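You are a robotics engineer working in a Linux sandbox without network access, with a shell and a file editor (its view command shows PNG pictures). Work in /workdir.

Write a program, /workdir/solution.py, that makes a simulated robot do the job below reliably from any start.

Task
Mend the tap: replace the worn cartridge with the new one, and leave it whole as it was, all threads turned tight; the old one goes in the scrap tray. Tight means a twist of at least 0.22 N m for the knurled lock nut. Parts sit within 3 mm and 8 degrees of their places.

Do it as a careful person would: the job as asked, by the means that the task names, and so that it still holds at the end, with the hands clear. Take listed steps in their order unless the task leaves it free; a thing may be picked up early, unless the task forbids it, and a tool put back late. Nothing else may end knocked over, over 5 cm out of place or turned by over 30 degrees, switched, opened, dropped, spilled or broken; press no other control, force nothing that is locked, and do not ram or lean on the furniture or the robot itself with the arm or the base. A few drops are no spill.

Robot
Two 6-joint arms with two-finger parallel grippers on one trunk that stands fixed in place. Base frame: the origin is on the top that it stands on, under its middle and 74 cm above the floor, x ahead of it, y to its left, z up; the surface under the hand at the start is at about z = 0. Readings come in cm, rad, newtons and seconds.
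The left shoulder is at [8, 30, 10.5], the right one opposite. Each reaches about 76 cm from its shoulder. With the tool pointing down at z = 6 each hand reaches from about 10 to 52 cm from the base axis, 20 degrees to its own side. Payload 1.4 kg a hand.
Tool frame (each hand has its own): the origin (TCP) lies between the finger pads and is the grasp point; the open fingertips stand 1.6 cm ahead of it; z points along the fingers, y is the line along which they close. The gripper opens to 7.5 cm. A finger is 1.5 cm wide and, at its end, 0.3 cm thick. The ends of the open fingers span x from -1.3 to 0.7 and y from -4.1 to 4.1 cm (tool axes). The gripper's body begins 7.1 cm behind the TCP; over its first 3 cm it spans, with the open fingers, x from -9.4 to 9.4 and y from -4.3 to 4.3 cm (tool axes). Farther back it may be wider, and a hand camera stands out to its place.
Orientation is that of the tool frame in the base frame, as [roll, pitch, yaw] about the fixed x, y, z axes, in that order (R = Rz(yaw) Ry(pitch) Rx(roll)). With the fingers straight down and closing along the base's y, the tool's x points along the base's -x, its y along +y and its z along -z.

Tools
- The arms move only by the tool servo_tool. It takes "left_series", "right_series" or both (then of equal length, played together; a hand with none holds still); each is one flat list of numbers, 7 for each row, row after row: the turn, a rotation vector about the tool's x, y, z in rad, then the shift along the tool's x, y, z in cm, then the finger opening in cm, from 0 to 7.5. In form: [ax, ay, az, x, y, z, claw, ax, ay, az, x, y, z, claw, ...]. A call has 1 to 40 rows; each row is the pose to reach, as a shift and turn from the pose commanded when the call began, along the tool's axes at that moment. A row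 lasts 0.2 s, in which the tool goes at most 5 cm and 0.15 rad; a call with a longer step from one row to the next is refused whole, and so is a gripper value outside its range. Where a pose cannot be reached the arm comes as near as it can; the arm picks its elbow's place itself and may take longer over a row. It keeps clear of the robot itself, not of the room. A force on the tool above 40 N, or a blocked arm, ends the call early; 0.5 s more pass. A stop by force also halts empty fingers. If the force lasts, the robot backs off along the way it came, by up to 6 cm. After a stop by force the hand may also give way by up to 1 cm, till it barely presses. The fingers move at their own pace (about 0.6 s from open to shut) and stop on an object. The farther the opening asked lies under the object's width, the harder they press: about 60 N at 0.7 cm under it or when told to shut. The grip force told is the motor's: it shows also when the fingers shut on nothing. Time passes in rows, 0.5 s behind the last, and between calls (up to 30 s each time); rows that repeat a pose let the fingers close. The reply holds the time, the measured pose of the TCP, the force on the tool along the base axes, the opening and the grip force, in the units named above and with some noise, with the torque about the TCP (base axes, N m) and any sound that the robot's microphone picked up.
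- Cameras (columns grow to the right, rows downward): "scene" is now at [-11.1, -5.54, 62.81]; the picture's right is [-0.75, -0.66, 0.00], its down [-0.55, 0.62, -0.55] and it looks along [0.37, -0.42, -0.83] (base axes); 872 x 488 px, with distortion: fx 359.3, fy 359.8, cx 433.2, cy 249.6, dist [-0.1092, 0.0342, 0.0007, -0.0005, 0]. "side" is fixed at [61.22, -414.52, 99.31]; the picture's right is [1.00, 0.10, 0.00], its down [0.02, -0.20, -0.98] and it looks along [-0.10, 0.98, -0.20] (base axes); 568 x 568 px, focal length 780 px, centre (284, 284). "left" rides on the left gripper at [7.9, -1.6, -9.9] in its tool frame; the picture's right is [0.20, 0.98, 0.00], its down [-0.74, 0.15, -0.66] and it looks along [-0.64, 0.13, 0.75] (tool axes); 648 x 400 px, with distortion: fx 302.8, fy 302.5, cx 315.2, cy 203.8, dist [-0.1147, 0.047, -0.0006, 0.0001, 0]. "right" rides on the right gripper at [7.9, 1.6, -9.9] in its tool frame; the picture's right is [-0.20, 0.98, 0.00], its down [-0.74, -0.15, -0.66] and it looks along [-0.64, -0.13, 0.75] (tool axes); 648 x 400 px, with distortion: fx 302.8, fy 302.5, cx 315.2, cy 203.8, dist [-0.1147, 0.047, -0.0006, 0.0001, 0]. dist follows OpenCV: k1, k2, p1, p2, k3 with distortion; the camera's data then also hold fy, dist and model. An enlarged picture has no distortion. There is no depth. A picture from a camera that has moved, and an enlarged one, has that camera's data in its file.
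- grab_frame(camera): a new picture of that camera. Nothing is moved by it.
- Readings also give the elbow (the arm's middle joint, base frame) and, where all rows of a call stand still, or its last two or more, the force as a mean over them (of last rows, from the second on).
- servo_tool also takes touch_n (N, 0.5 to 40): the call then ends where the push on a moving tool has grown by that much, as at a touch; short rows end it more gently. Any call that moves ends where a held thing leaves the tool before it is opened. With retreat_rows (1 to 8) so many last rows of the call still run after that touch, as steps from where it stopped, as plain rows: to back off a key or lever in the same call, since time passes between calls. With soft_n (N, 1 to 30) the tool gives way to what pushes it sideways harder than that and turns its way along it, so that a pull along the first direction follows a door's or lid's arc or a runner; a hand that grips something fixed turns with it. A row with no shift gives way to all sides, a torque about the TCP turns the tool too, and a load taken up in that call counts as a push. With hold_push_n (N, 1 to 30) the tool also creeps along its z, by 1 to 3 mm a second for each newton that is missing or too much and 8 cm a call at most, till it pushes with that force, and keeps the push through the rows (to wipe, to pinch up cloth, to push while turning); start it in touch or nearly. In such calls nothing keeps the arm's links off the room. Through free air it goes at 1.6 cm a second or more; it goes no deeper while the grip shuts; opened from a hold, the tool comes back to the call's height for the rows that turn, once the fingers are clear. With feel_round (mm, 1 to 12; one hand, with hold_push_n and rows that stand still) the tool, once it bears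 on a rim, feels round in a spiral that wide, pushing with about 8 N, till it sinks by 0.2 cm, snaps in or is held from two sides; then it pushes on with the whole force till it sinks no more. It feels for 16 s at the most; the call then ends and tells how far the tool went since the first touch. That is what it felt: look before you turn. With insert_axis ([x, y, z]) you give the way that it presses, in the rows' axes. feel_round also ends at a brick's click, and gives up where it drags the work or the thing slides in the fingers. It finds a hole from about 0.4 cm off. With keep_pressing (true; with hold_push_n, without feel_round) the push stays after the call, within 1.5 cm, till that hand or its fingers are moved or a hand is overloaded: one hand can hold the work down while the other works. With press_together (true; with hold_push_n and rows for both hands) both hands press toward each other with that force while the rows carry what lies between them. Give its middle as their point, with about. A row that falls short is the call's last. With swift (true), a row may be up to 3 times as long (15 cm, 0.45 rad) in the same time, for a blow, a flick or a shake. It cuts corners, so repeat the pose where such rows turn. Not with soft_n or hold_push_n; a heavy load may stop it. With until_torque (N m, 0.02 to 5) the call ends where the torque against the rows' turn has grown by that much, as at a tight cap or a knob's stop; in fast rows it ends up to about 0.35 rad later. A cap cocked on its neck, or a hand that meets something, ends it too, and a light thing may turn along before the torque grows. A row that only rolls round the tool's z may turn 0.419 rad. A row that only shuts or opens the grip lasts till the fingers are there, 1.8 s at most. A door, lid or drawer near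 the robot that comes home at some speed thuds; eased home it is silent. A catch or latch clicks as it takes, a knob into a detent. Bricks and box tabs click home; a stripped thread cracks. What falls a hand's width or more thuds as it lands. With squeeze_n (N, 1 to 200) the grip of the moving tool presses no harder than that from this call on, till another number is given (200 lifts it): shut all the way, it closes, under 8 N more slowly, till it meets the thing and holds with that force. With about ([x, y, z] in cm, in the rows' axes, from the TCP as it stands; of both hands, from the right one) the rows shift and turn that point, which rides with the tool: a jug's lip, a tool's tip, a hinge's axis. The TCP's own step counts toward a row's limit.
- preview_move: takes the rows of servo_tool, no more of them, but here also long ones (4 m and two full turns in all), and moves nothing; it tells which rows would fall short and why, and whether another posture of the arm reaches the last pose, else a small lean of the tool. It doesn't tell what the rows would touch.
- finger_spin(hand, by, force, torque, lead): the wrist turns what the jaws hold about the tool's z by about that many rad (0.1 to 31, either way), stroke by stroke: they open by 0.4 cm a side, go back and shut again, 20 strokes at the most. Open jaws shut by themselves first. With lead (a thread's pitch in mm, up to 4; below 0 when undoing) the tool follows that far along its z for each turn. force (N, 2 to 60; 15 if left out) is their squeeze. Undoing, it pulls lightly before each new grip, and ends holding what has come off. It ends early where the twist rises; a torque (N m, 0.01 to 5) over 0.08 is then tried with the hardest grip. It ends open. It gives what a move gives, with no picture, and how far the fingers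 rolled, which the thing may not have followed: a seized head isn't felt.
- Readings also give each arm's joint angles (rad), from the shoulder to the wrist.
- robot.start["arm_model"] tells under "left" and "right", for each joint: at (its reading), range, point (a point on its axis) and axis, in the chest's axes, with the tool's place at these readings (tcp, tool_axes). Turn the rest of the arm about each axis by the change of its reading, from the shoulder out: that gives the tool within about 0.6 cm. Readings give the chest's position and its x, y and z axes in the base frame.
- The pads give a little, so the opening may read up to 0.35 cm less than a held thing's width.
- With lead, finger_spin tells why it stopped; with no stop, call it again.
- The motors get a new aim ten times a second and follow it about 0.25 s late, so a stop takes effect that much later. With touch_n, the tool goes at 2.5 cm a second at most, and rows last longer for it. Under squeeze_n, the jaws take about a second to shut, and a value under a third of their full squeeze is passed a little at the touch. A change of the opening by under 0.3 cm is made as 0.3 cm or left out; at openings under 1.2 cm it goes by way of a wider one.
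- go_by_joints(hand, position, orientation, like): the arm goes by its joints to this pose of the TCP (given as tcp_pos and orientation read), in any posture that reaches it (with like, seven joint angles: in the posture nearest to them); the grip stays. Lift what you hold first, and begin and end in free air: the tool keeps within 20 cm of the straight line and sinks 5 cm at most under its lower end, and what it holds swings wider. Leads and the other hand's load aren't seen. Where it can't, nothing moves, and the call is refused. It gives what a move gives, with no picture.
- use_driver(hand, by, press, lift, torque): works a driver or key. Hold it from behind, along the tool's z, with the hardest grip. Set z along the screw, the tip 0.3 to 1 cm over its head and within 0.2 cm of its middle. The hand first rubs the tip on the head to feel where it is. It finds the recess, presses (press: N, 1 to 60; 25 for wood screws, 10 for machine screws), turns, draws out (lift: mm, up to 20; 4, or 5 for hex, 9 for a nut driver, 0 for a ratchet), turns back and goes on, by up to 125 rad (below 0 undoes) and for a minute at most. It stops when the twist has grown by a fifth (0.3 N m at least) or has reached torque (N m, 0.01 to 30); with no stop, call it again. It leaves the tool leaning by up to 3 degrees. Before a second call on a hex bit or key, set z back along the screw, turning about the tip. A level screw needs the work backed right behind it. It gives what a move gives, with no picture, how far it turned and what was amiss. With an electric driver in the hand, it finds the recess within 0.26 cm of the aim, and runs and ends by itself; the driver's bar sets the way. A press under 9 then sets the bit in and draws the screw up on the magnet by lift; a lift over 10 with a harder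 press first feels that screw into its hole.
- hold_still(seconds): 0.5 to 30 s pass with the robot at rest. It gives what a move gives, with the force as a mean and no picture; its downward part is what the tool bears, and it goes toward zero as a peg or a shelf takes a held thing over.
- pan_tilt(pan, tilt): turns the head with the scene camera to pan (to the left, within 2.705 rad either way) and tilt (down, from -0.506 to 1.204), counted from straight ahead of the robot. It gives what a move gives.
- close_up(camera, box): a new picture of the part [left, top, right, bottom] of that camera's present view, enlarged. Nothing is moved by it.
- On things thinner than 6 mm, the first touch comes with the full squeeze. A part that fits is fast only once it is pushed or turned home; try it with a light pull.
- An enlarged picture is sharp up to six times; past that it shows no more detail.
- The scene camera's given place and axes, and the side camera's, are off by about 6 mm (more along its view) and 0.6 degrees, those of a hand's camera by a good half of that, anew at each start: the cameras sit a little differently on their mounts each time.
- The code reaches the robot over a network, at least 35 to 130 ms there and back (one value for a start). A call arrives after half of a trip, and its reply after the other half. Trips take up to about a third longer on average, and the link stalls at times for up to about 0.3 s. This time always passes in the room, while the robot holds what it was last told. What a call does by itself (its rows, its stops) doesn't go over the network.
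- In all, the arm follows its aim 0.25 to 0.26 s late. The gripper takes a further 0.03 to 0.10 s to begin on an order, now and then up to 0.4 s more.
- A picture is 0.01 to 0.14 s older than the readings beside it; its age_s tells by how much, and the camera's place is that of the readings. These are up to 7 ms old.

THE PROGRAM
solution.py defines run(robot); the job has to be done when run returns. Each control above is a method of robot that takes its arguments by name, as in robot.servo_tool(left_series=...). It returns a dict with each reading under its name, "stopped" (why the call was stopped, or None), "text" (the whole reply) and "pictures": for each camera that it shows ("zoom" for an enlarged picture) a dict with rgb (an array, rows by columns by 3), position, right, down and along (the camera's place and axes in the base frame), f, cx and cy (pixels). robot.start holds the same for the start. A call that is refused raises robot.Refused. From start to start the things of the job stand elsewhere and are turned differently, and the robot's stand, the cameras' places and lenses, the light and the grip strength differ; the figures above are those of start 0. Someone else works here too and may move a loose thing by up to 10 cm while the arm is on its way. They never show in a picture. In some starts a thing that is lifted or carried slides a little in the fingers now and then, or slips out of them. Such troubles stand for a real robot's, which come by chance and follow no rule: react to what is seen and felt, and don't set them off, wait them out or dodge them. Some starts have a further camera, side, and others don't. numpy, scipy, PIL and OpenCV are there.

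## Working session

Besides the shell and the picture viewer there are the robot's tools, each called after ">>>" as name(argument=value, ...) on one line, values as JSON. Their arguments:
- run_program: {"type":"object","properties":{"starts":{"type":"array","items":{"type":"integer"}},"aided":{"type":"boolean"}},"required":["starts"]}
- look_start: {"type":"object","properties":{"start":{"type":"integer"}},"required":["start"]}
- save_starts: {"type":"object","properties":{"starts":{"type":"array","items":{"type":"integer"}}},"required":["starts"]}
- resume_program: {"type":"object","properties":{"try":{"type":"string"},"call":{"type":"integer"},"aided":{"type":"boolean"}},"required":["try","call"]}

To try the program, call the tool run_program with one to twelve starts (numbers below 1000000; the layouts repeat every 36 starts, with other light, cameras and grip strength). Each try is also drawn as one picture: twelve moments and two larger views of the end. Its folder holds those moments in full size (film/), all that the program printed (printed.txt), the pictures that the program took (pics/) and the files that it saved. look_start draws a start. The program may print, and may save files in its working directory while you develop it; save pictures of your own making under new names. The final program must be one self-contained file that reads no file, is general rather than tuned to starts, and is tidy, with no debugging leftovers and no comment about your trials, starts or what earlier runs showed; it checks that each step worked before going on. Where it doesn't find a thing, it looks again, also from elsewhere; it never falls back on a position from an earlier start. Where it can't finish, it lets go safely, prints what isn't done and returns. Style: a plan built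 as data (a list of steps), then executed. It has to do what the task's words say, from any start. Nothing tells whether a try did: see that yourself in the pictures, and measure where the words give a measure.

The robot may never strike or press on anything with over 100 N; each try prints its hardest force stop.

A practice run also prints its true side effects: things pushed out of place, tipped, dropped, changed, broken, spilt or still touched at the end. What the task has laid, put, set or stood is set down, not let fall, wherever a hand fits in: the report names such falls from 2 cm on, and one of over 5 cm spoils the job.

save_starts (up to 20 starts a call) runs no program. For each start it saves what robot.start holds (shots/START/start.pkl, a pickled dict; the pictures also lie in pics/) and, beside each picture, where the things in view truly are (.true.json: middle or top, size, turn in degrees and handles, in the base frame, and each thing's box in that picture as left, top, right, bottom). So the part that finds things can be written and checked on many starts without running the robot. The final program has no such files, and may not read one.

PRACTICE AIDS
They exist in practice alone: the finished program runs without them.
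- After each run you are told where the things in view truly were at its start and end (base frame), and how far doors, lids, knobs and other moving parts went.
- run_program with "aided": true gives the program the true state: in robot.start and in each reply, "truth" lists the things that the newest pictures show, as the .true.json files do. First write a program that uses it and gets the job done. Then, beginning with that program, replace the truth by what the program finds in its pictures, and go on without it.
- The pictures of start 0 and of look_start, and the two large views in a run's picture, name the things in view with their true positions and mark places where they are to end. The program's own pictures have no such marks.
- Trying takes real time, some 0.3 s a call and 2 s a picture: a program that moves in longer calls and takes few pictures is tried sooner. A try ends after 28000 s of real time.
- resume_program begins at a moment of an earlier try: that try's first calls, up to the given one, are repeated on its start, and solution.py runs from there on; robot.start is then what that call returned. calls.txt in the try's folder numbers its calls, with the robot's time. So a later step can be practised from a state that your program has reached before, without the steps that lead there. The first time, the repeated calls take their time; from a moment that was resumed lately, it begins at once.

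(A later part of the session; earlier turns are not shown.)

View /workdir/runs/047_start21/film.png

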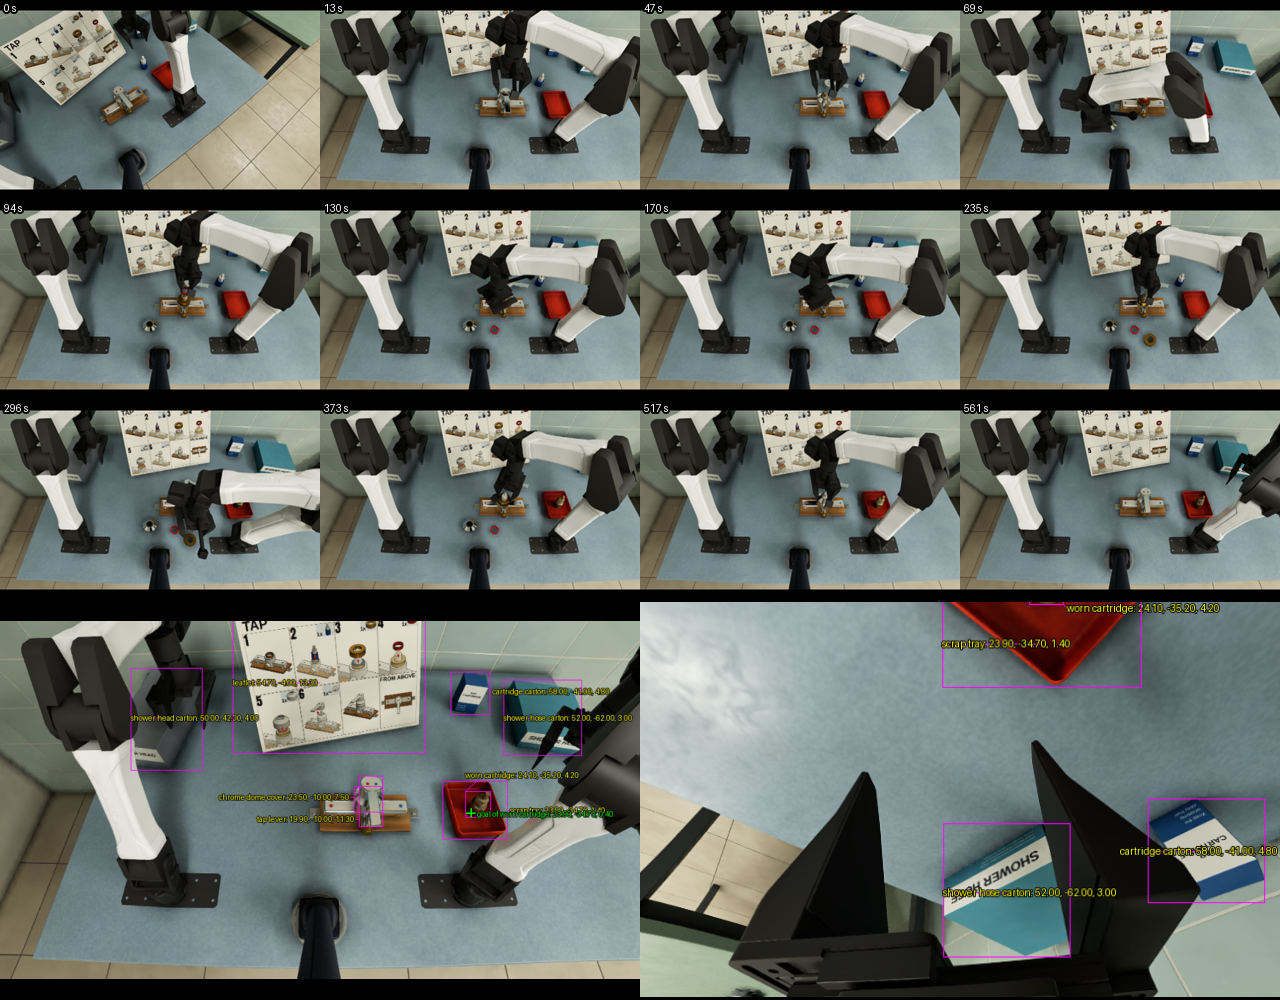

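```bash
cd /workdir && cat > chk.py <<'E'
import sys,glob,os,cv2,numpy as np,itertools
rows=[]
for d in sys.argv[1:]:
    calls=[l.split() for l in open(d+'/calls.txt')]
    pics=[p for p in sorted(glob.glob(d+'/pics/*.png'),key=lambda p:int(os.path.basename(p).split('_')[0])) if '/000_' not in p]
    shots=[(int(c[0]),c[3]) for c in calls if c[3] in('grab_frame','close_up')]
    pic={n:p for (n,k),p in zip(shots,pics) if k=='close_up'}; zs=sorted(pic)
    gaps=[(b-a,b) for a,b in zip(zs,zs[1:]) if b-a>25]
    nut=gaps[-1][1]; i=zs.index(nut)
    def red(n):
        im=cv2.imread(pic[n]).astype(float)[60:340,170:480]; return np.mean((im[...,2]-im[...,1])/(im[...,2]+im[...,1]+30)>0.33)
    ring=[n for n in zs[i+1:] if red(n)>0.02][-1]
    ims=[cv2.resize(cv2.imread(pic[n]),(324,200),interpolation=cv2.INTER_AREA)[:,57:267] for n in (nut,ring,zs[-1])]
    im=np.hstack(ims); cv2.putText(im,d.split('start')[-1],(4,22),0,.8,(0,255,255),2); rows.append(im)
rows+=[np.zeros_like(rows[0])]*(len(rows)%2)
cv2.imwrite('v.png',np.vstack([np.hstack(rows[i:i+2]) for i in range(0,len(rows),2)]))
E
python3 chk.py runs/047_start*
```

```text
(no output)
```

View /workdir/v.png

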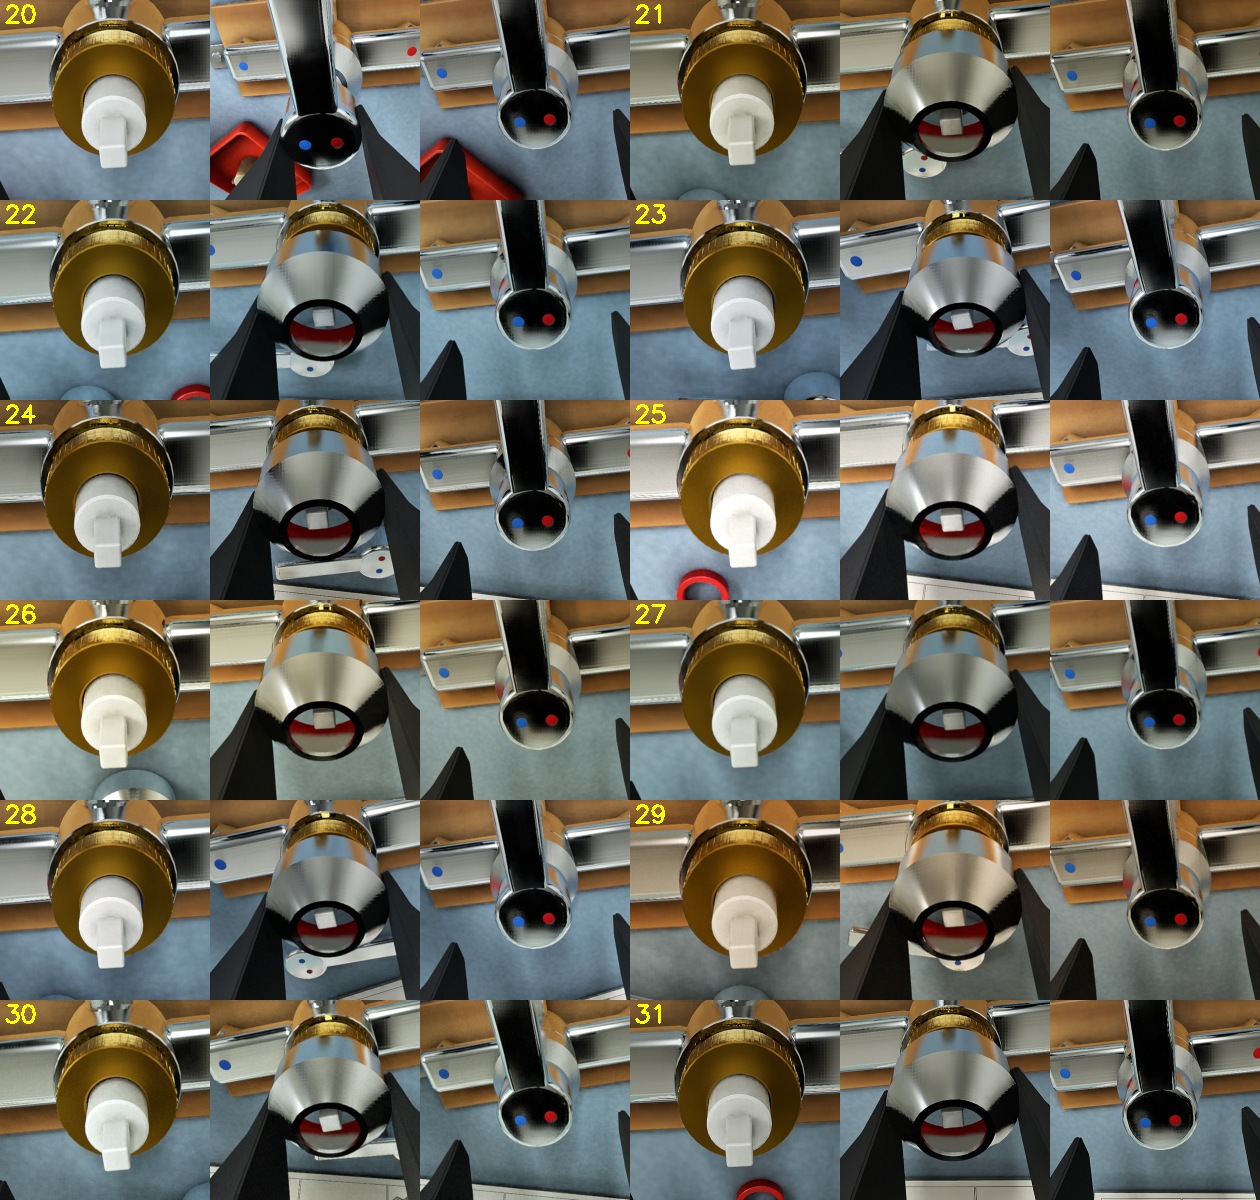

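```bash
cd /workdir && cat > seq.py <<'E'
import sys,glob,os,cv2,numpy as np
d,a,b=sys.argv[1],int(sys.argv[2]),int(sys.argv[3]); kind=sys.argv[4] if len(sys.argv)>4 else 'close_up'
calls=[l.split() for l in open(d+'/calls.txt')]
pics=[p for p in sorted(glob.glob(d+'/pics/*.png'),key=lambda p:int(os.path.basename(p).split('_')[0])) if '/000_' not in p]
shots=[(int(c[0]),c[3]) for c in calls if c[3] in('grab_frame','close_up')]
ims=[]
for (n,k),p in zip(shots,pics):
    if k==kind and a<=n<=b:
        im=cv2.resize(cv2.imread(p),(162,100),interpolation=cv2.INTER_AREA); cv2.putText(im,str(n),(2,14),0,.5,(0,255,255),1); ims.append(im)
ims+=[np.zeros_like(ims[0])]*(-len(ims)%8)
cv2.imwrite(sys.argv[5] if len(sys.argv)>5 else 'v.png',np.vstack([np.hstack(ims[i:i+8]) for i in range(0,len(ims),8)]))
E
python3 seq.py runs/047_start31 0 999 close_up a.png; python3 seq.py runs/047_start20 245 320 close_up b.png; python3 -c "
import cv2,numpy as np
a,b=cv2.imread('a.png'),cv2.imread('b.png'); cv2.imwrite('v.png',np.vstack([a,np.full((12,a.shape[1],3),255,np.uint8),b]))"
```

```text
(no output)
```

View /workdir/v.png

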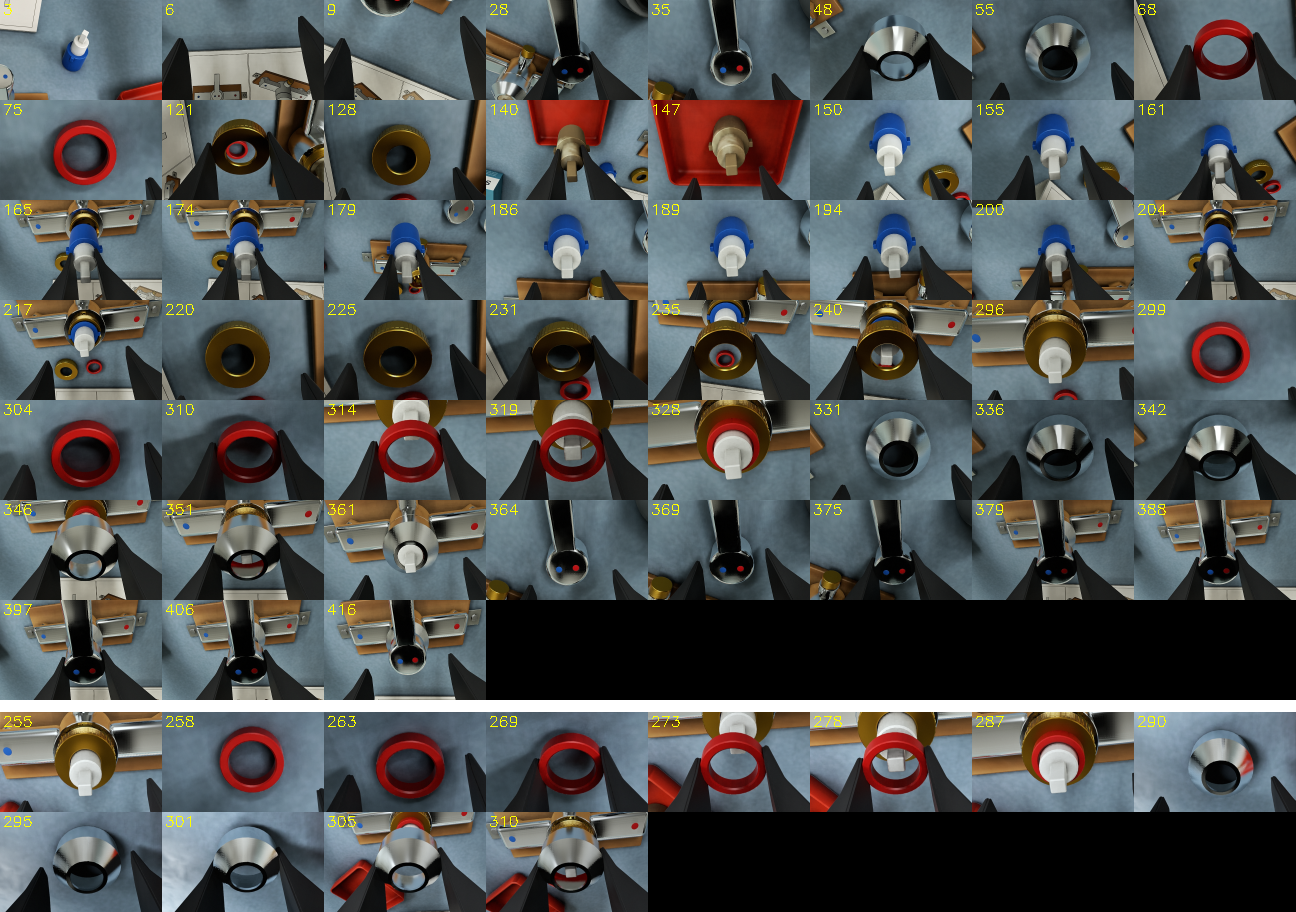

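>>> run_program(starts=[481207,90311,733019,256440,618875,57123,999001,340562,32,33,34,35])

```text
start 481207: the program ran to its end; ended at 566 s after 342 calls; force stops 0; side effects: none; picture: runs/048_start481207/film.png
truly, at the start (base frame, cm): new cartridge middle [34.0, -25.3, 3.8], turned -37.0 degrees; chrome dome cover middle [23.5, -10.0, 7.5], turned -90.0 degrees; tap lever middle [19.9, -10.0, 11.3], turned -90.0 degrees; scrap tray top [23.0, -38.2, 0.4], turned -76.0 degrees; shower head carton middle [50.0, 42.0, 4.0], turned -99.0 degrees; scrap tray middle [23.0, -38.2, 1.4], turned -76.0 degrees; cartridge carton middle [58.0, -41.0, 4.8], turned -99.0 degrees; leaflet middle [51.5, 0.1, 13.3], turned -96.0 degrees; shower hose carton middle [52.0, -62.0, 3.0], turned -99.0 degrees
truly, at the end (base frame, cm): new cartridge middle [23.5, -10.0, 7.4], turned -90.0 degrees; chrome dome cover middle [23.5, -10.0, 7.5], turned -91.0 degrees; tap lever middle [19.9, -10.0, 11.3], turned -90.0 degrees; worn cartridge middle [23.4, -38.3, 4.2], turned -89.0 degrees; scrap tray top [23.0, -38.2, 0.4], turned -76.0 degrees; scrap tray middle [23.0, -38.2, 1.4], turned -76.0 degrees; shower head carton middle [50.0, 42.0, 4.0], turned -99.0 degrees; leaflet middle [51.5, 0.1, 13.3], turned -96.0 degrees; shower hose carton middle [52.0, -62.0, 3.0], turned -99.0 degrees; cartridge carton middle [58.0, -41.0, 4.8], turned -99.0 degrees
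The tap is mended.

start 90311: the program ran to its end; ended at 534 s after 338 calls; force stops 0; side effects: none; picture: runs/048_start90311/film.png
truly, at the start (base frame, cm): new cartridge middle [39.5, -25.9, 3.8], turned 34.0 degrees; chrome dome cover middle [23.5, -20.0, 7.5], turned -90.0 degrees; tap lever middle [19.9, -20.0, 11.3], turned -90.0 degrees; scrap tray top [22.4, -41.3, 0.4], turned 163.0 degrees; shower head carton middle [50.0, 32.0, 4.0], turned -99.0 degrees; leaflet middle [55.6, -23.6, 13.3], turned -92.0 degrees; scrap tray middle [22.4, -41.3, 1.4], turned 163.0 degrees; cartridge carton middle [58.0, -51.0, 4.8], turned -99.0 degrees
truly, at the end (base frame, cm): new cartridge middle [23.5, -20.0, 7.4], turned 90.0 degrees; chrome dome cover middle [23.5, -20.0, 7.5], turned -99.0 degrees; tap lever middle [19.9, -20.0, 11.3], turned -91.0 degrees; worn cartridge middle [22.3, -41.2, 4.2], turned -179.0 degrees; scrap tray top [22.4, -41.3, 0.4], turned 163.0 degrees; shower head carton middle [50.0, 32.0, 4.0], turned -99.0 degrees; scrap tray middle [22.4, -41.3, 1.4], turned 163.0 degrees; cartridge carton middle [58.0, -51.0, 4.8], turned -99.0 degrees; leaflet middle [55.6, -23.6, 13.3], turned -92.0 degrees; shower hose carton middle [52.0, -72.0, 3.0], turned -99.0 degrees
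The tap is mended.

start 733019: the program ran to its end; ended at 568 s after 353 calls; force stops 0; side effects: none; picture: runs/048_start733019/film.png
truly, at the start (base frame, cm): new cartridge middle [39.5, -25.9, 3.8], turned 34.0 degrees; chrome dome cover middle [23.5, -20.0, 7.5], turned -90.0 degrees; tap lever middle [19.9, -20.0, 11.3], turned -90.0 degrees; scrap tray top [22.4, -41.3, 0.4], turned 163.0 degrees; shower head carton middle [50.0, 32.0, 4.0], turned -99.0 degrees; leaflet middle [55.6, -23.6, 13.3], turned -92.0 degrees; scrap tray middle [22.4, -41.3, 1.4], turned 163.0 degrees; cartridge carton middle [58.0, -51.0, 4.8], turned -99.0 degrees
truly, at the end (base frame, cm): new cartridge middle [23.4, -20.0, 7.4], turned 91.0 degrees; chrome dome cover middle [23.5, -20.0, 7.5], turned -94.0 degrees; tap lever middle [19.9, -20.0, 11.3], turned -90.0 degrees; worn cartridge middle [22.7, -41.9, 4.2], turned -147.0 degrees; scrap tray top [22.4, -41.3, 0.4], turned 163.0 degrees; shower head carton middle [50.0, 32.0, 4.0], turned -99.0 degrees; scrap tray middle [22.4, -41.3, 1.4], turned 163.0 degrees; cartridge carton middle [58.0, -51.0, 4.8], turned -99.0 degrees; leaflet middle [55.6, -23.6, 13.3], turned -92.0 degrees; shower hose carton middle [52.0, -72.0, 3.0], turned -99.0 degrees
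The tap is mended.

start 256440: the program ran to its end; ended at 593 s after 389 calls; force stops 0; side effects: none; picture: runs/048_start256440/film.png
truly, at the start (base frame, cm): new cartridge middle [38.4, -8.6, 3.8], turned -19.0 degrees; chrome dome cover middle [23.5, -10.0, 7.5], turned -90.0 degrees; tap lever middle [19.9, -10.0, 11.3], turned -90.0 degrees; scrap tray top [31.9, -36.6, 0.4], turned -91.0 degrees; scrap tray middle [31.9, -36.6, 1.4], turned -91.0 degrees; shower head carton middle [50.0, 42.0, 4.0], turned -99.0 degrees; cartridge carton middle [58.0, -41.0, 4.8], turned -99.0 degrees; leaflet middle [55.6, -12.2, 13.3], turned -81.0 degrees; shower hose carton middle [52.0, -62.0, 3.0], turned -99.0 degrees
truly, at the end (base frame, cm): new cartridge middle [23.5, -10.0, 7.4], turned -90.0 degrees; chrome dome cover middle [23.5, -10.0, 7.5], turned -90.0 degrees; tap lever middle [19.9, -10.0, 11.3], turned -90.0 degrees; worn cartridge middle [32.7, -37.0, 4.2], turned -111.0 degrees; scrap tray top [31.9, -36.6, 0.4], turned -91.0 degrees; shower head carton middle [50.0, 42.0, 4.0], turned -99.0 degrees; scrap tray middle [31.9, -36.6, 1.4], turned -91.0 degrees; shower hose carton middle [52.0, -62.0, 3.0], turned -99.0 degrees; cartridge carton middle [58.0, -41.0, 4.8], turned -99.0 degrees; leaflet middle [55.6, -12.2, 13.3], turned -81.0 degrees
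The tap is mended.

start 618875: the program ran to its end; ended at 540 s after 346 calls; force stops 0; side effects: none; picture: runs/048_start618875/film.png
truly, at the start (base frame, cm): new cartridge middle [29.5, -40.2, 3.8], turned 173.0 degrees; chrome dome cover middle [23.5, -20.0, 7.5], turned -90.0 degrees; tap lever middle [19.9, -20.0, 11.3], turned -90.0 degrees; scrap tray top [18.2, -41.3, 0.4], turned -81.0 degrees; shower head carton middle [50.0, 32.0, 4.0], turned -99.0 degrees; leaflet middle [48.8, -21.1, 13.3], turned -101.0 degrees; scrap tray middle [18.2, -41.3, 1.4], turned -81.0 degrees; cartridge carton middle [58.0, -51.0, 4.8], turned -99.0 degrees
truly, at the end (base frame, cm): new cartridge middle [23.5, -20.0, 7.4], turned -91.0 degrees; chrome dome cover middle [23.5, -20.0, 7.5], turned -90.0 degrees; tap lever middle [19.9, -20.0, 11.3], turned -90.0 degrees; worn cartridge middle [18.9, -41.3, 4.2], turned -89.0 degrees; scrap tray top [18.2, -41.3, 0.4], turned -81.0 degrees; shower head carton middle [50.0, 32.0, 4.0], turned -99.0 degrees; scrap tray middle [18.2, -41.3, 1.4], turned -81.0 degrees; leaflet middle [48.8, -21.1, 13.3], turned -101.0 degrees; cartridge carton middle [58.0, -51.0, 4.8], turned -99.0 degrees; shower hose carton middle [52.0, -72.0, 3.0], turned -99.0 degrees
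The tap is mended.

start 57123: the program ran to its end; ended at 548 s after 353 calls; force stops 0; side effects: none; picture: runs/048_start57123/film.png
truly, at the start (base frame, cm): new cartridge middle [33.7, -14.9, 3.8], turned 8.0 degrees; chrome dome cover middle [23.5, -10.0, 7.5], turned -90.0 degrees; tap lever middle [19.9, -10.0, 11.3], turned -90.0 degrees; scrap tray top [25.3, -40.4, 0.4], turned -57.0 degrees; shower head carton middle [50.0, 42.0, 4.0], turned -99.0 degrees; scrap tray middle [25.3, -40.4, 1.4], turned -57.0 degrees; cartridge carton middle [58.0, -41.0, 4.8], turned -99.0 degrees; leaflet middle [55.2, -5.6, 13.3], turned -89.0 degrees; shower hose carton middle [52.0, -62.0, 3.0], turned -99.0 degrees
truly, at the end (base frame, cm): new cartridge middle [23.5, -10.0, 7.4], turned 89.0 degrees; chrome dome cover middle [23.5, -10.0, 7.5], turned -90.0 degrees; tap lever middle [19.9, -10.0, 11.3], turned -90.0 degrees; worn cartridge middle [25.9, -40.3, 4.2], turned -107.0 degrees; scrap tray top [25.3, -40.4, 0.4], turned -57.0 degrees; scrap tray middle [25.3, -40.4, 1.4], turned -57.0 degrees; shower head carton middle [50.0, 42.0, 4.0], turned -99.0 degrees; shower hose carton middle [52.0, -62.0, 3.0], turned -99.0 degrees; cartridge carton middle [58.0, -41.0, 4.8], turned -99.0 degrees; leaflet middle [55.2, -5.6, 13.3], turned -89.0 degrees
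The tap is mended.

start 999001: the program ran to its end; ended at 644 s after 417 calls; force stops 0; side effects: none; picture: runs/048_start999001/film.png
truly, at the start (base frame, cm): new cartridge middle [34.4, -18.8, 3.8], turned -64.0 degrees; chrome dome cover middle [23.5, -10.0, 7.5], turned -90.0 degrees; tap lever middle [19.9, -10.0, 11.3], turned -90.0 degrees; scrap tray top [36.9, -31.8, 0.4], turned -25.0 degrees; scrap tray middle [36.9, -31.8, 1.4], turned -25.0 degrees; shower head carton middle [50.0, 42.0, 4.0], turned -99.0 degrees; cartridge carton middle [58.0, -41.0, 4.8], turned -99.0 degrees; leaflet middle [58.8, -3.0, 13.3], turned -88.0 degrees; shower hose carton middle [52.0, -62.0, 3.0], turned -99.0 degrees
truly, at the end (base frame, cm): new cartridge middle [23.6, -10.0, 7.4], turned -89.0 degrees; chrome dome cover middle [23.5, -10.0, 7.5], turned -94.0 degrees; tap lever middle [19.9, -9.9, 11.3], turned -91.0 degrees; worn cartridge middle [37.3, -31.9, 4.2], turned -81.0 degrees; scrap tray top [36.9, -31.8, 0.4], turned -25.0 degrees; shower head carton middle [50.0, 42.0, 4.0], turned -99.0 degrees; scrap tray middle [36.9, -31.8, 1.4], turned -25.0 degrees; shower hose carton middle [52.0, -62.0, 3.0], turned -99.0 degrees; cartridge carton middle [58.0, -41.0, 4.8], turned -99.0 degrees; leaflet middle [58.8, -3.0, 13.3], turned -88.0 degrees
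unscrew the lock nut: the lock nut slipped out of the fingers
put in the new cartridge: the new cartridge slipped out of the fingers
The tap is mended.

start 340562: the program ran to its end; ended at 565 s after 345 calls; force stops 0; side effects: none; picture: runs/048_start340562/film.png
truly, at the start (base frame, cm): new cartridge middle [34.8, -18.6, 3.8], turned -72.0 degrees; chrome dome cover middle [23.5, -10.0, 7.5], turned -90.0 degrees; tap lever middle [19.9, -10.0, 11.3], turned -90.0 degrees; scrap tray top [21.0, -41.4, 0.4], turned -63.0 degrees; shower head carton middle [50.0, 42.0, 4.0], turned -99.0 degrees; cartridge carton middle [58.0, -41.0, 4.8], turned -99.0 degrees; scrap tray middle [21.0, -41.4, 1.4], turned -63.0 degrees; leaflet middle [56.6, -0.8, 13.3], turned -85.0 degrees; shower hose carton middle [52.0, -62.0, 3.0], turned -99.0 degrees
truly, at the end (base frame, cm): new cartridge middle [23.5, -10.0, 7.4], turned -91.0 degrees; chrome dome cover middle [23.5, -10.0, 7.5], turned -90.0 degrees; tap lever middle [19.9, -10.0, 11.3], turned -90.0 degrees; worn cartridge middle [21.1, -40.9, 4.2], turned -82.0 degrees; scrap tray top [20.9, -41.4, 0.4], turned -63.0 degrees; scrap tray middle [20.9, -41.4, 1.4], turned -63.0 degrees; shower head carton middle [50.0, 42.0, 4.0], turned -99.0 degrees; leaflet middle [56.6, -0.8, 13.3], turned -85.0 degrees; shower hose carton middle [52.0, -62.0, 3.0], turned -99.0 degrees; cartridge carton middle [58.0, -41.0, 4.8], turned -99.0 degrees
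The tap is mended.

start 32: the program ran to its end; ended at 547 s after 356 calls; force stops 0; side effects: none; picture: runs/048_start32/film.png
truly, at the start (base frame, cm): new cartridge middle [32.9, -23.0, 3.8], turned 66.0 degrees; chrome dome cover middle [23.5, -10.0, 7.5], turned -90.0 degrees; tap lever middle [19.9, -10.0, 11.3], turned -90.0 degrees; scrap tray top [28.2, -37.4, 0.4], turned -82.0 degrees; shower head carton middle [50.0, 42.0, 4.0], turned -99.0 degrees; scrap tray middle [28.2, -37.4, 1.4], turned -82.0 degrees; cartridge carton middle [58.0, -41.0, 4.8], turned -99.0 degrees; leaflet middle [53.7, 0.2, 13.3], turned -73.0 degrees; shower hose carton middle [52.0, -62.0, 3.0], turned -99.0 degrees
truly, at the end (base frame, cm): new cartridge middle [23.5, -10.0, 7.4], turned 90.0 degrees; chrome dome cover middle [23.5, -10.0, 7.5], turned -90.0 degrees; tap lever middle [19.9, -10.0, 11.3], turned -91.0 degrees; worn cartridge middle [28.5, -38.0, 4.2], turned -113.0 degrees; scrap tray top [28.2, -37.4, 0.4], turned -82.0 degrees; scrap tray middle [28.2, -37.4, 1.4], turned -82.0 degrees; shower head carton middle [50.0, 42.0, 4.0], turned -99.0 degrees; leaflet middle [53.7, 0.2, 13.3], turned -73.0 degrees; shower hose carton middle [52.0, -62.0, 3.0], turned -99.0 degrees; cartridge carton middle [58.0, -41.0, 4.8], turned -99.0 degrees
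The tap is mended.

start 33: the program ran to its end; ended at 580 s after 358 calls; force stops 0; side effects: none; picture: runs/048_start33/film.png
truly, at the start (base frame, cm): new cartridge middle [12.7, -15.8, 3.8], turned -28.0 degrees; chrome dome cover middle [23.5, -10.0, 7.5], turned -90.0 degrees; tap lever middle [19.9, -10.0, 11.3], turned -90.0 degrees; scrap tray top [35.9, -30.8, 0.4], turned -113.0 degrees; scrap tray middle [35.9, -30.8, 1.4], turned -113.0 degrees; shower head carton middle [50.0, 42.0, 4.0], turned -99.0 degrees; cartridge carton middle [58.0, -41.0, 4.8], turned -99.0 degrees; leaflet middle [57.3, 1.5, 13.3], turned -86.0 degrees; shower hose carton middle [52.0, -62.0, 3.0], turned -99.0 degrees
truly, at the end (base frame, cm): new cartridge middle [23.5, -10.0, 7.4], turned -90.0 degrees; chrome dome cover middle [23.5, -10.0, 7.5], turned -90.0 degrees; tap lever middle [19.9, -10.1, 11.3], turned -89.0 degrees; worn cartridge middle [36.1, -31.4, 4.2], turned -97.0 degrees; scrap tray top [35.9, -30.8, 0.4], turned -113.0 degrees; shower head carton middle [50.0, 42.0, 4.0], turned -99.0 degrees; scrap tray middle [35.9, -30.8, 1.4], turned -113.0 degrees; leaflet middle [57.3, 1.5, 13.3], turned -86.0 degrees; shower hose carton middle [52.0, -62.0, 3.0], turned -99.0 degrees; cartridge carton middle [58.0, -41.0, 4.8], turned -99.0 degrees
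The tap is mended.

start 34: the program ran to its end; ended at 564 s after 348 calls; force stops 0; side effects: none; picture: runs/048_start34/film.png
truly, at the start (base frame, cm): new cartridge middle [33.4, -17.4, 3.8], turned 57.0 degrees; chrome dome cover middle [23.5, -10.0, 7.5], turned -90.0 degrees; tap lever middle [19.9, -10.0, 11.3], turned -90.0 degrees; scrap tray top [27.8, -43.9, 0.4], turned -59.0 degrees; shower head carton middle [50.0, 42.0, 4.0], turned -99.0 degrees; scrap tray middle [27.8, -43.9, 1.4], turned -59.0 degrees; cartridge carton middle [58.0, -41.0, 4.8], turned -99.0 degrees; leaflet middle [54.5, -8.8, 13.3], turned -101.0 degrees; shower hose carton middle [52.0, -62.0, 3.0], turned -99.0 degrees
truly, at the end (base frame, cm): new cartridge middle [23.5, -9.9, 7.4], turned 89.0 degrees; chrome dome cover middle [23.5, -10.0, 7.5], turned -91.0 degrees; tap lever middle [19.9, -10.0, 11.3], turned -91.0 degrees; worn cartridge middle [28.2, -44.2, 4.2], turned -113.0 degrees; scrap tray top [27.8, -43.9, 0.4], turned -59.0 degrees; scrap tray middle [27.8, -43.9, 1.4], turned -59.0 degrees; shower head carton middle [50.0, 42.0, 4.0], turned -99.0 degrees; shower hose carton middle [52.0, -62.0, 3.0], turned -99.0 degrees; cartridge carton middle [58.0, -41.0, 4.8], turned -99.0 degrees; leaflet middle [54.5, -8.8, 13.3], turned -101.0 degrees
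The tap is mended.

start 35: the program ran to its end; ended at 576 s after 355 calls; force stops 0; side effects: none; picture: runs/048_start35/film.png
truly, at the start (base frame, cm): new cartridge middle [29.5, -40.2, 3.8], turned 173.0 degrees; chrome dome cover middle [23.5, -20.0, 7.5], turned -90.0 degrees; tap lever middle [19.9, -20.0, 11.3], turned -90.0 degrees; scrap tray top [18.2, -41.3, 0.4], turned -81.0 degrees; shower head carton middle [50.0, 32.0, 4.0], turned -99.0 degrees; leaflet middle [48.8, -21.1, 13.3], turned -101.0 degrees; scrap tray middle [18.2, -41.3, 1.4], turned -81.0 degrees; cartridge carton middle [58.0, -51.0, 4.8], turned -99.0 degrees
truly, at the end (base frame, cm): new cartridge middle [23.6, -20.0, 7.4], turned -91.0 degrees; chrome dome cover middle [23.5, -20.0, 7.5], turned -91.0 degrees; tap lever middle [19.9, -20.0, 11.3], turned -90.0 degrees; worn cartridge middle [18.4, -40.0, 4.2], turned -90.0 degrees; scrap tray top [18.2, -41.3, 0.4], turned -81.0 degrees; shower head carton middle [50.0, 32.0, 4.0], turned -99.0 degrees; scrap tray middle [18.2, -41.3, 1.4], turned -81.0 degrees; leaflet middle [48.8, -21.1, 13.3], turned -101.0 degrees; cartridge carton middle [58.0, -51.0, 4.8], turned -99.0 degrees; shower hose carton middle [52.0, -72.0, 3.0], turned -99.0 degrees
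The tap is mended.
```

```bash
cd /workdir && python3 - <<'E'
s=open('chk.py').read()
s=s.replace("[60:340,170:480]","[120:330,240:410]").replace("""    gaps=[(b-a,b) for a,b in zip(zs,zs[1:]) if b-a>25]""","""    gaps=[(b-a,b) for a,b in zip(zs,zs[1:]) if b-a>30]""")
open('chk.py','w').write(s)
E
python3 chk.py runs/048_start* && cp v.png v_chk.png; python3 seq.py runs/048_start999001 100 250 close_up a.png; python3 seq.py runs/048_start256440 0 999 close_up b.png; python3 -c "
import cv2,numpy as np
a,b=cv2.imread('a.png'),cv2.imread('b.png'); cv2.imwrite('v_seq.png',np.vstack([a,np.full((12,a.shape[1],3),255,np.uint8),b]))"; cmp solution.py final_v8.py && cmp solution.py runs/048_start35/solution.py && echo same
```

```text
same
```

View /workdir/v_chk.png

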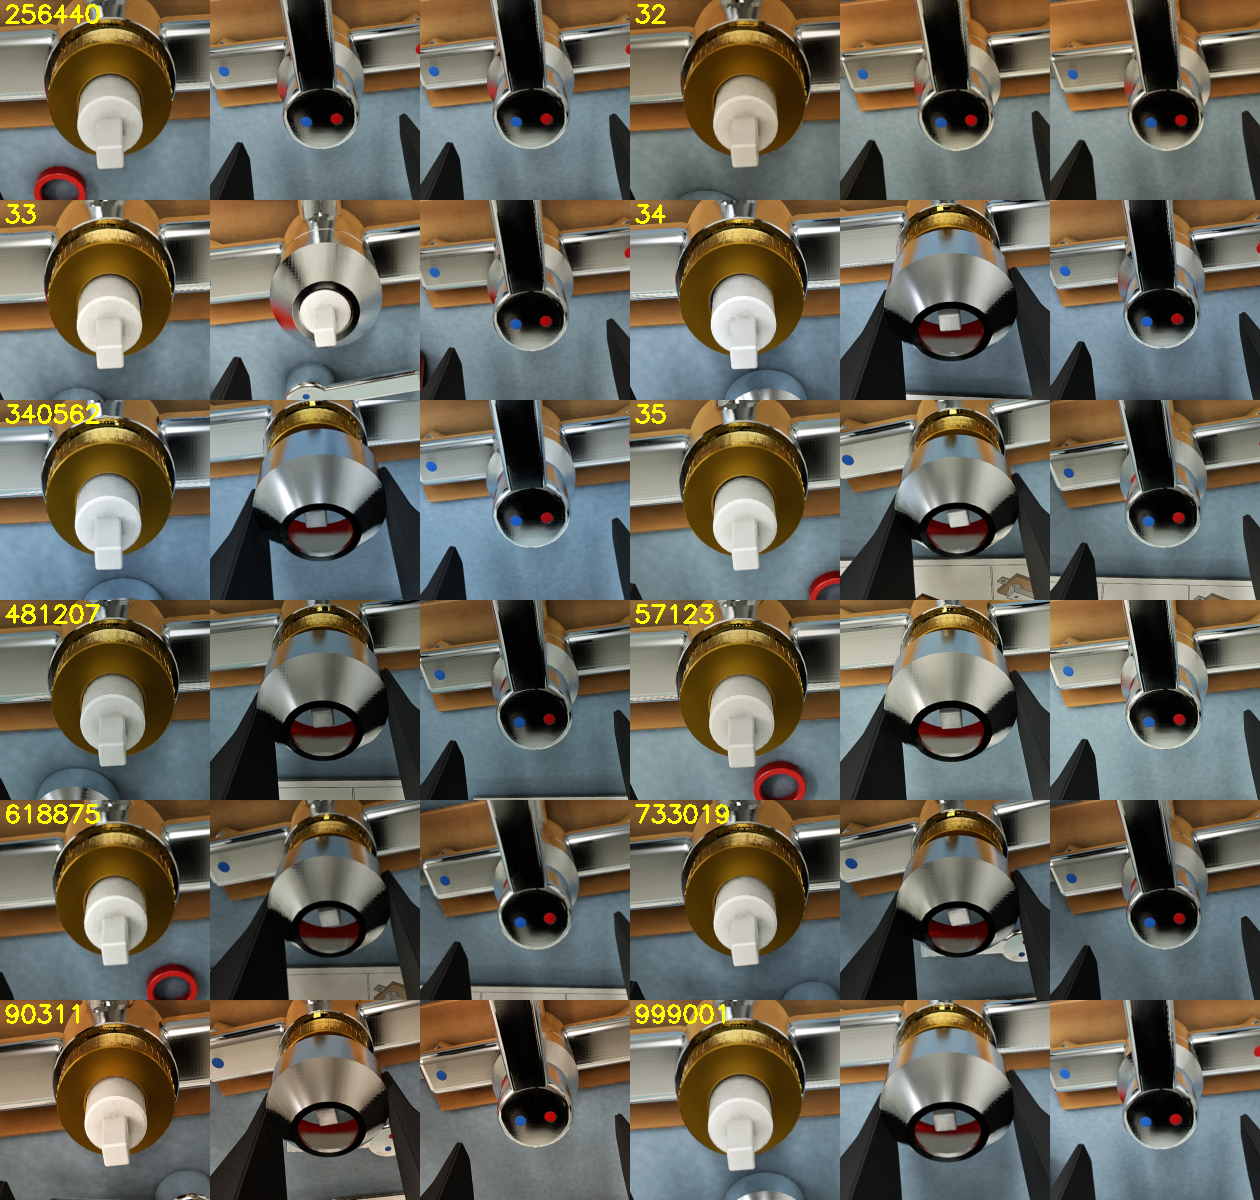

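View /workdir/v_seq.png

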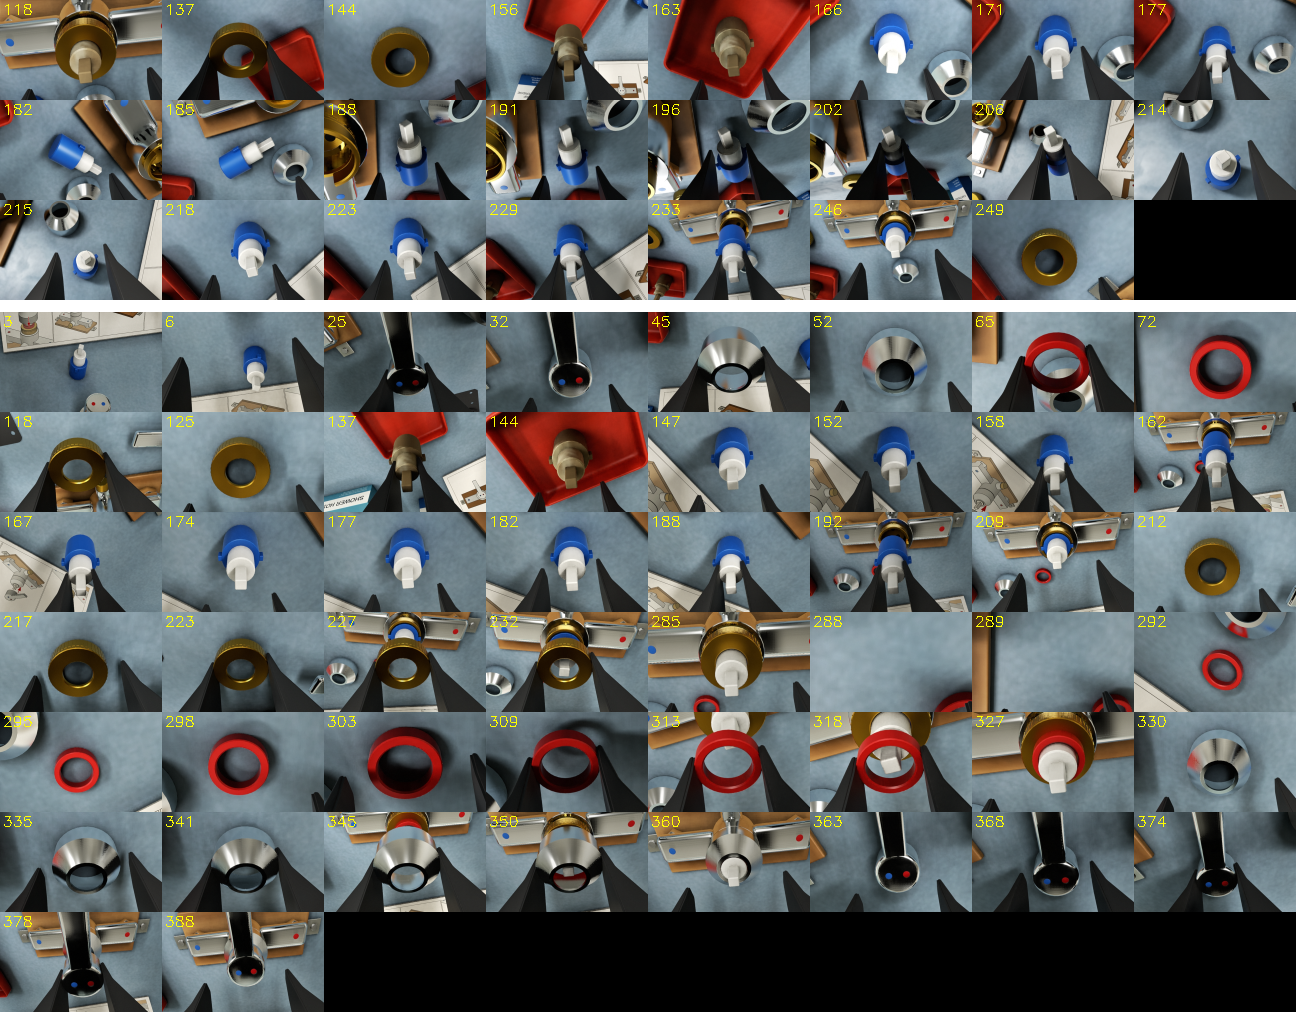

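```bash
cd /workdir && i=0; for d in 048_start32 048_start33 046_start1191 046_start1206; do i=$((i+1)); python3 seq.py runs/$d 238 400 close_up c$i.png; done; python3 -c "
import cv2,numpy as np
ims=[]
for i in range(1,5):
    a=cv2.imread(f'c{i}.png'); ims+=[a,np.full((10,a.shape[1],3),255,np.uint8)]
cv2.imwrite('v.png',np.vstack(ims))"; cat runs/04[678]_*/printed.txt | sort | uniq -c; grep -nE "open\(|pickle|truth|import (os|sys|time)" solution.py; head -8 solution.py
```

```text
     26 The tap is mended.
      1 put in the new cartridge: the new cartridge slipped out of the fingers
      1 unscrew the lock nut: the lock nut slipped out of the fingers
"""Mends the tap: takes it apart, swaps the cartridge and puts it together again.

Lengths are in cm. Wide views find the tap; each hand is calibrated on the tap's board and then measures
the parts by fitting their outlines to its own pictures. PLAN, at the end, lists the steps.
"""
import collections
import contextlib
import copy
```

View /workdir/v.png

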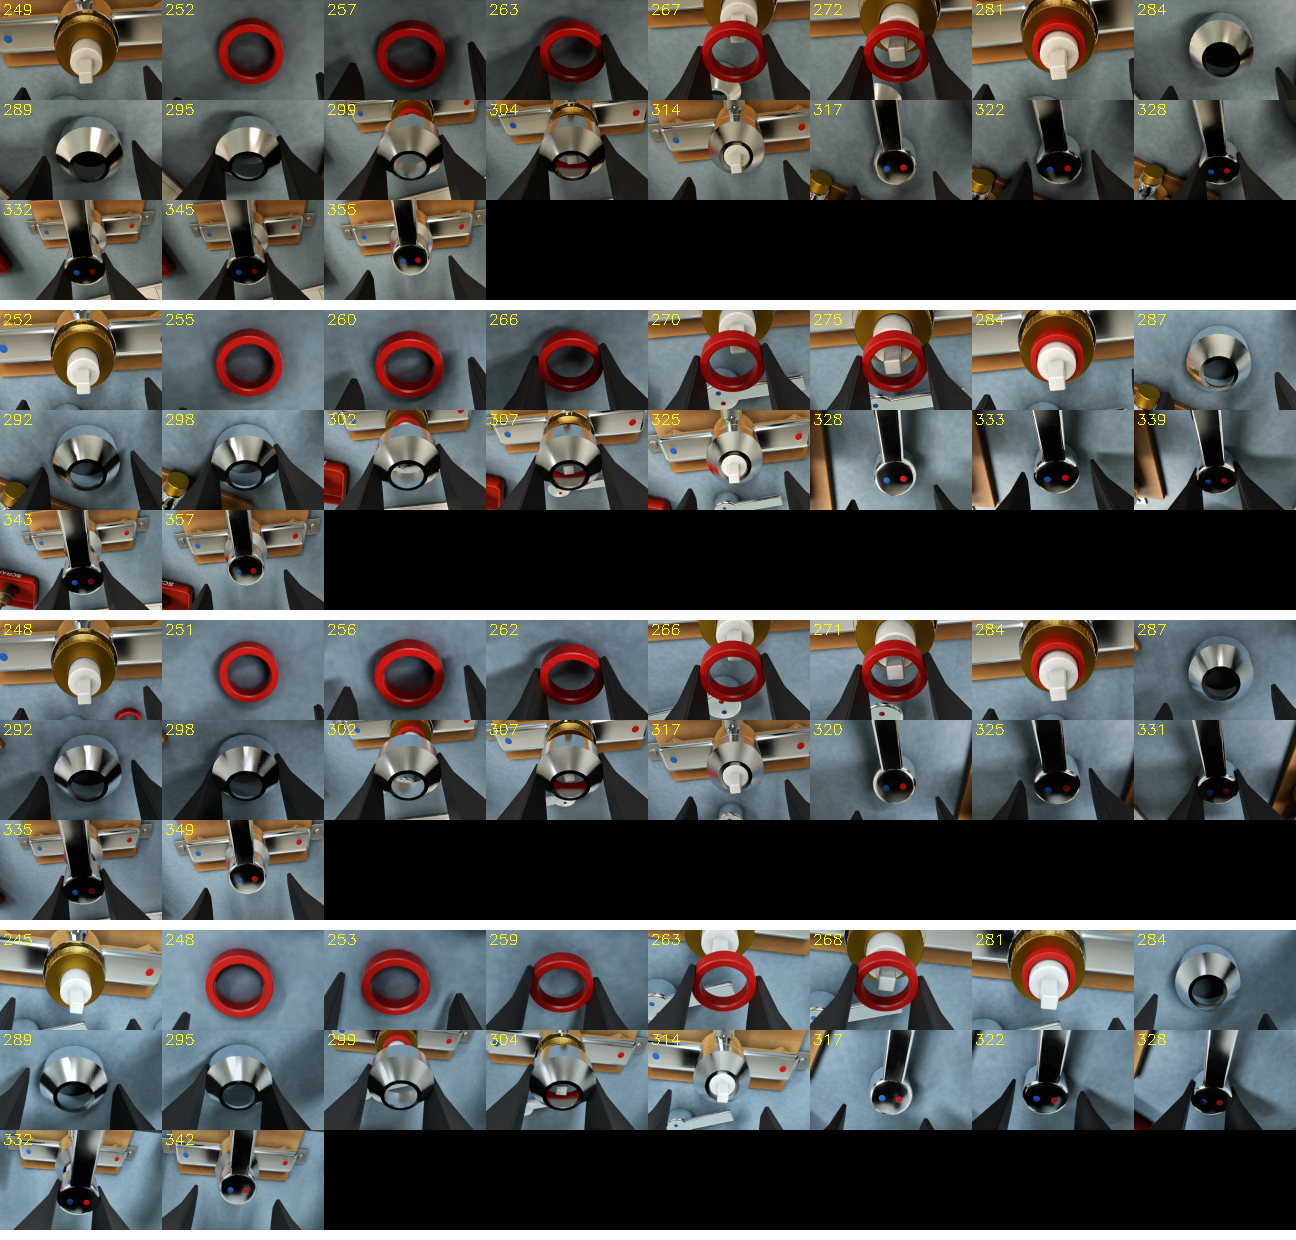

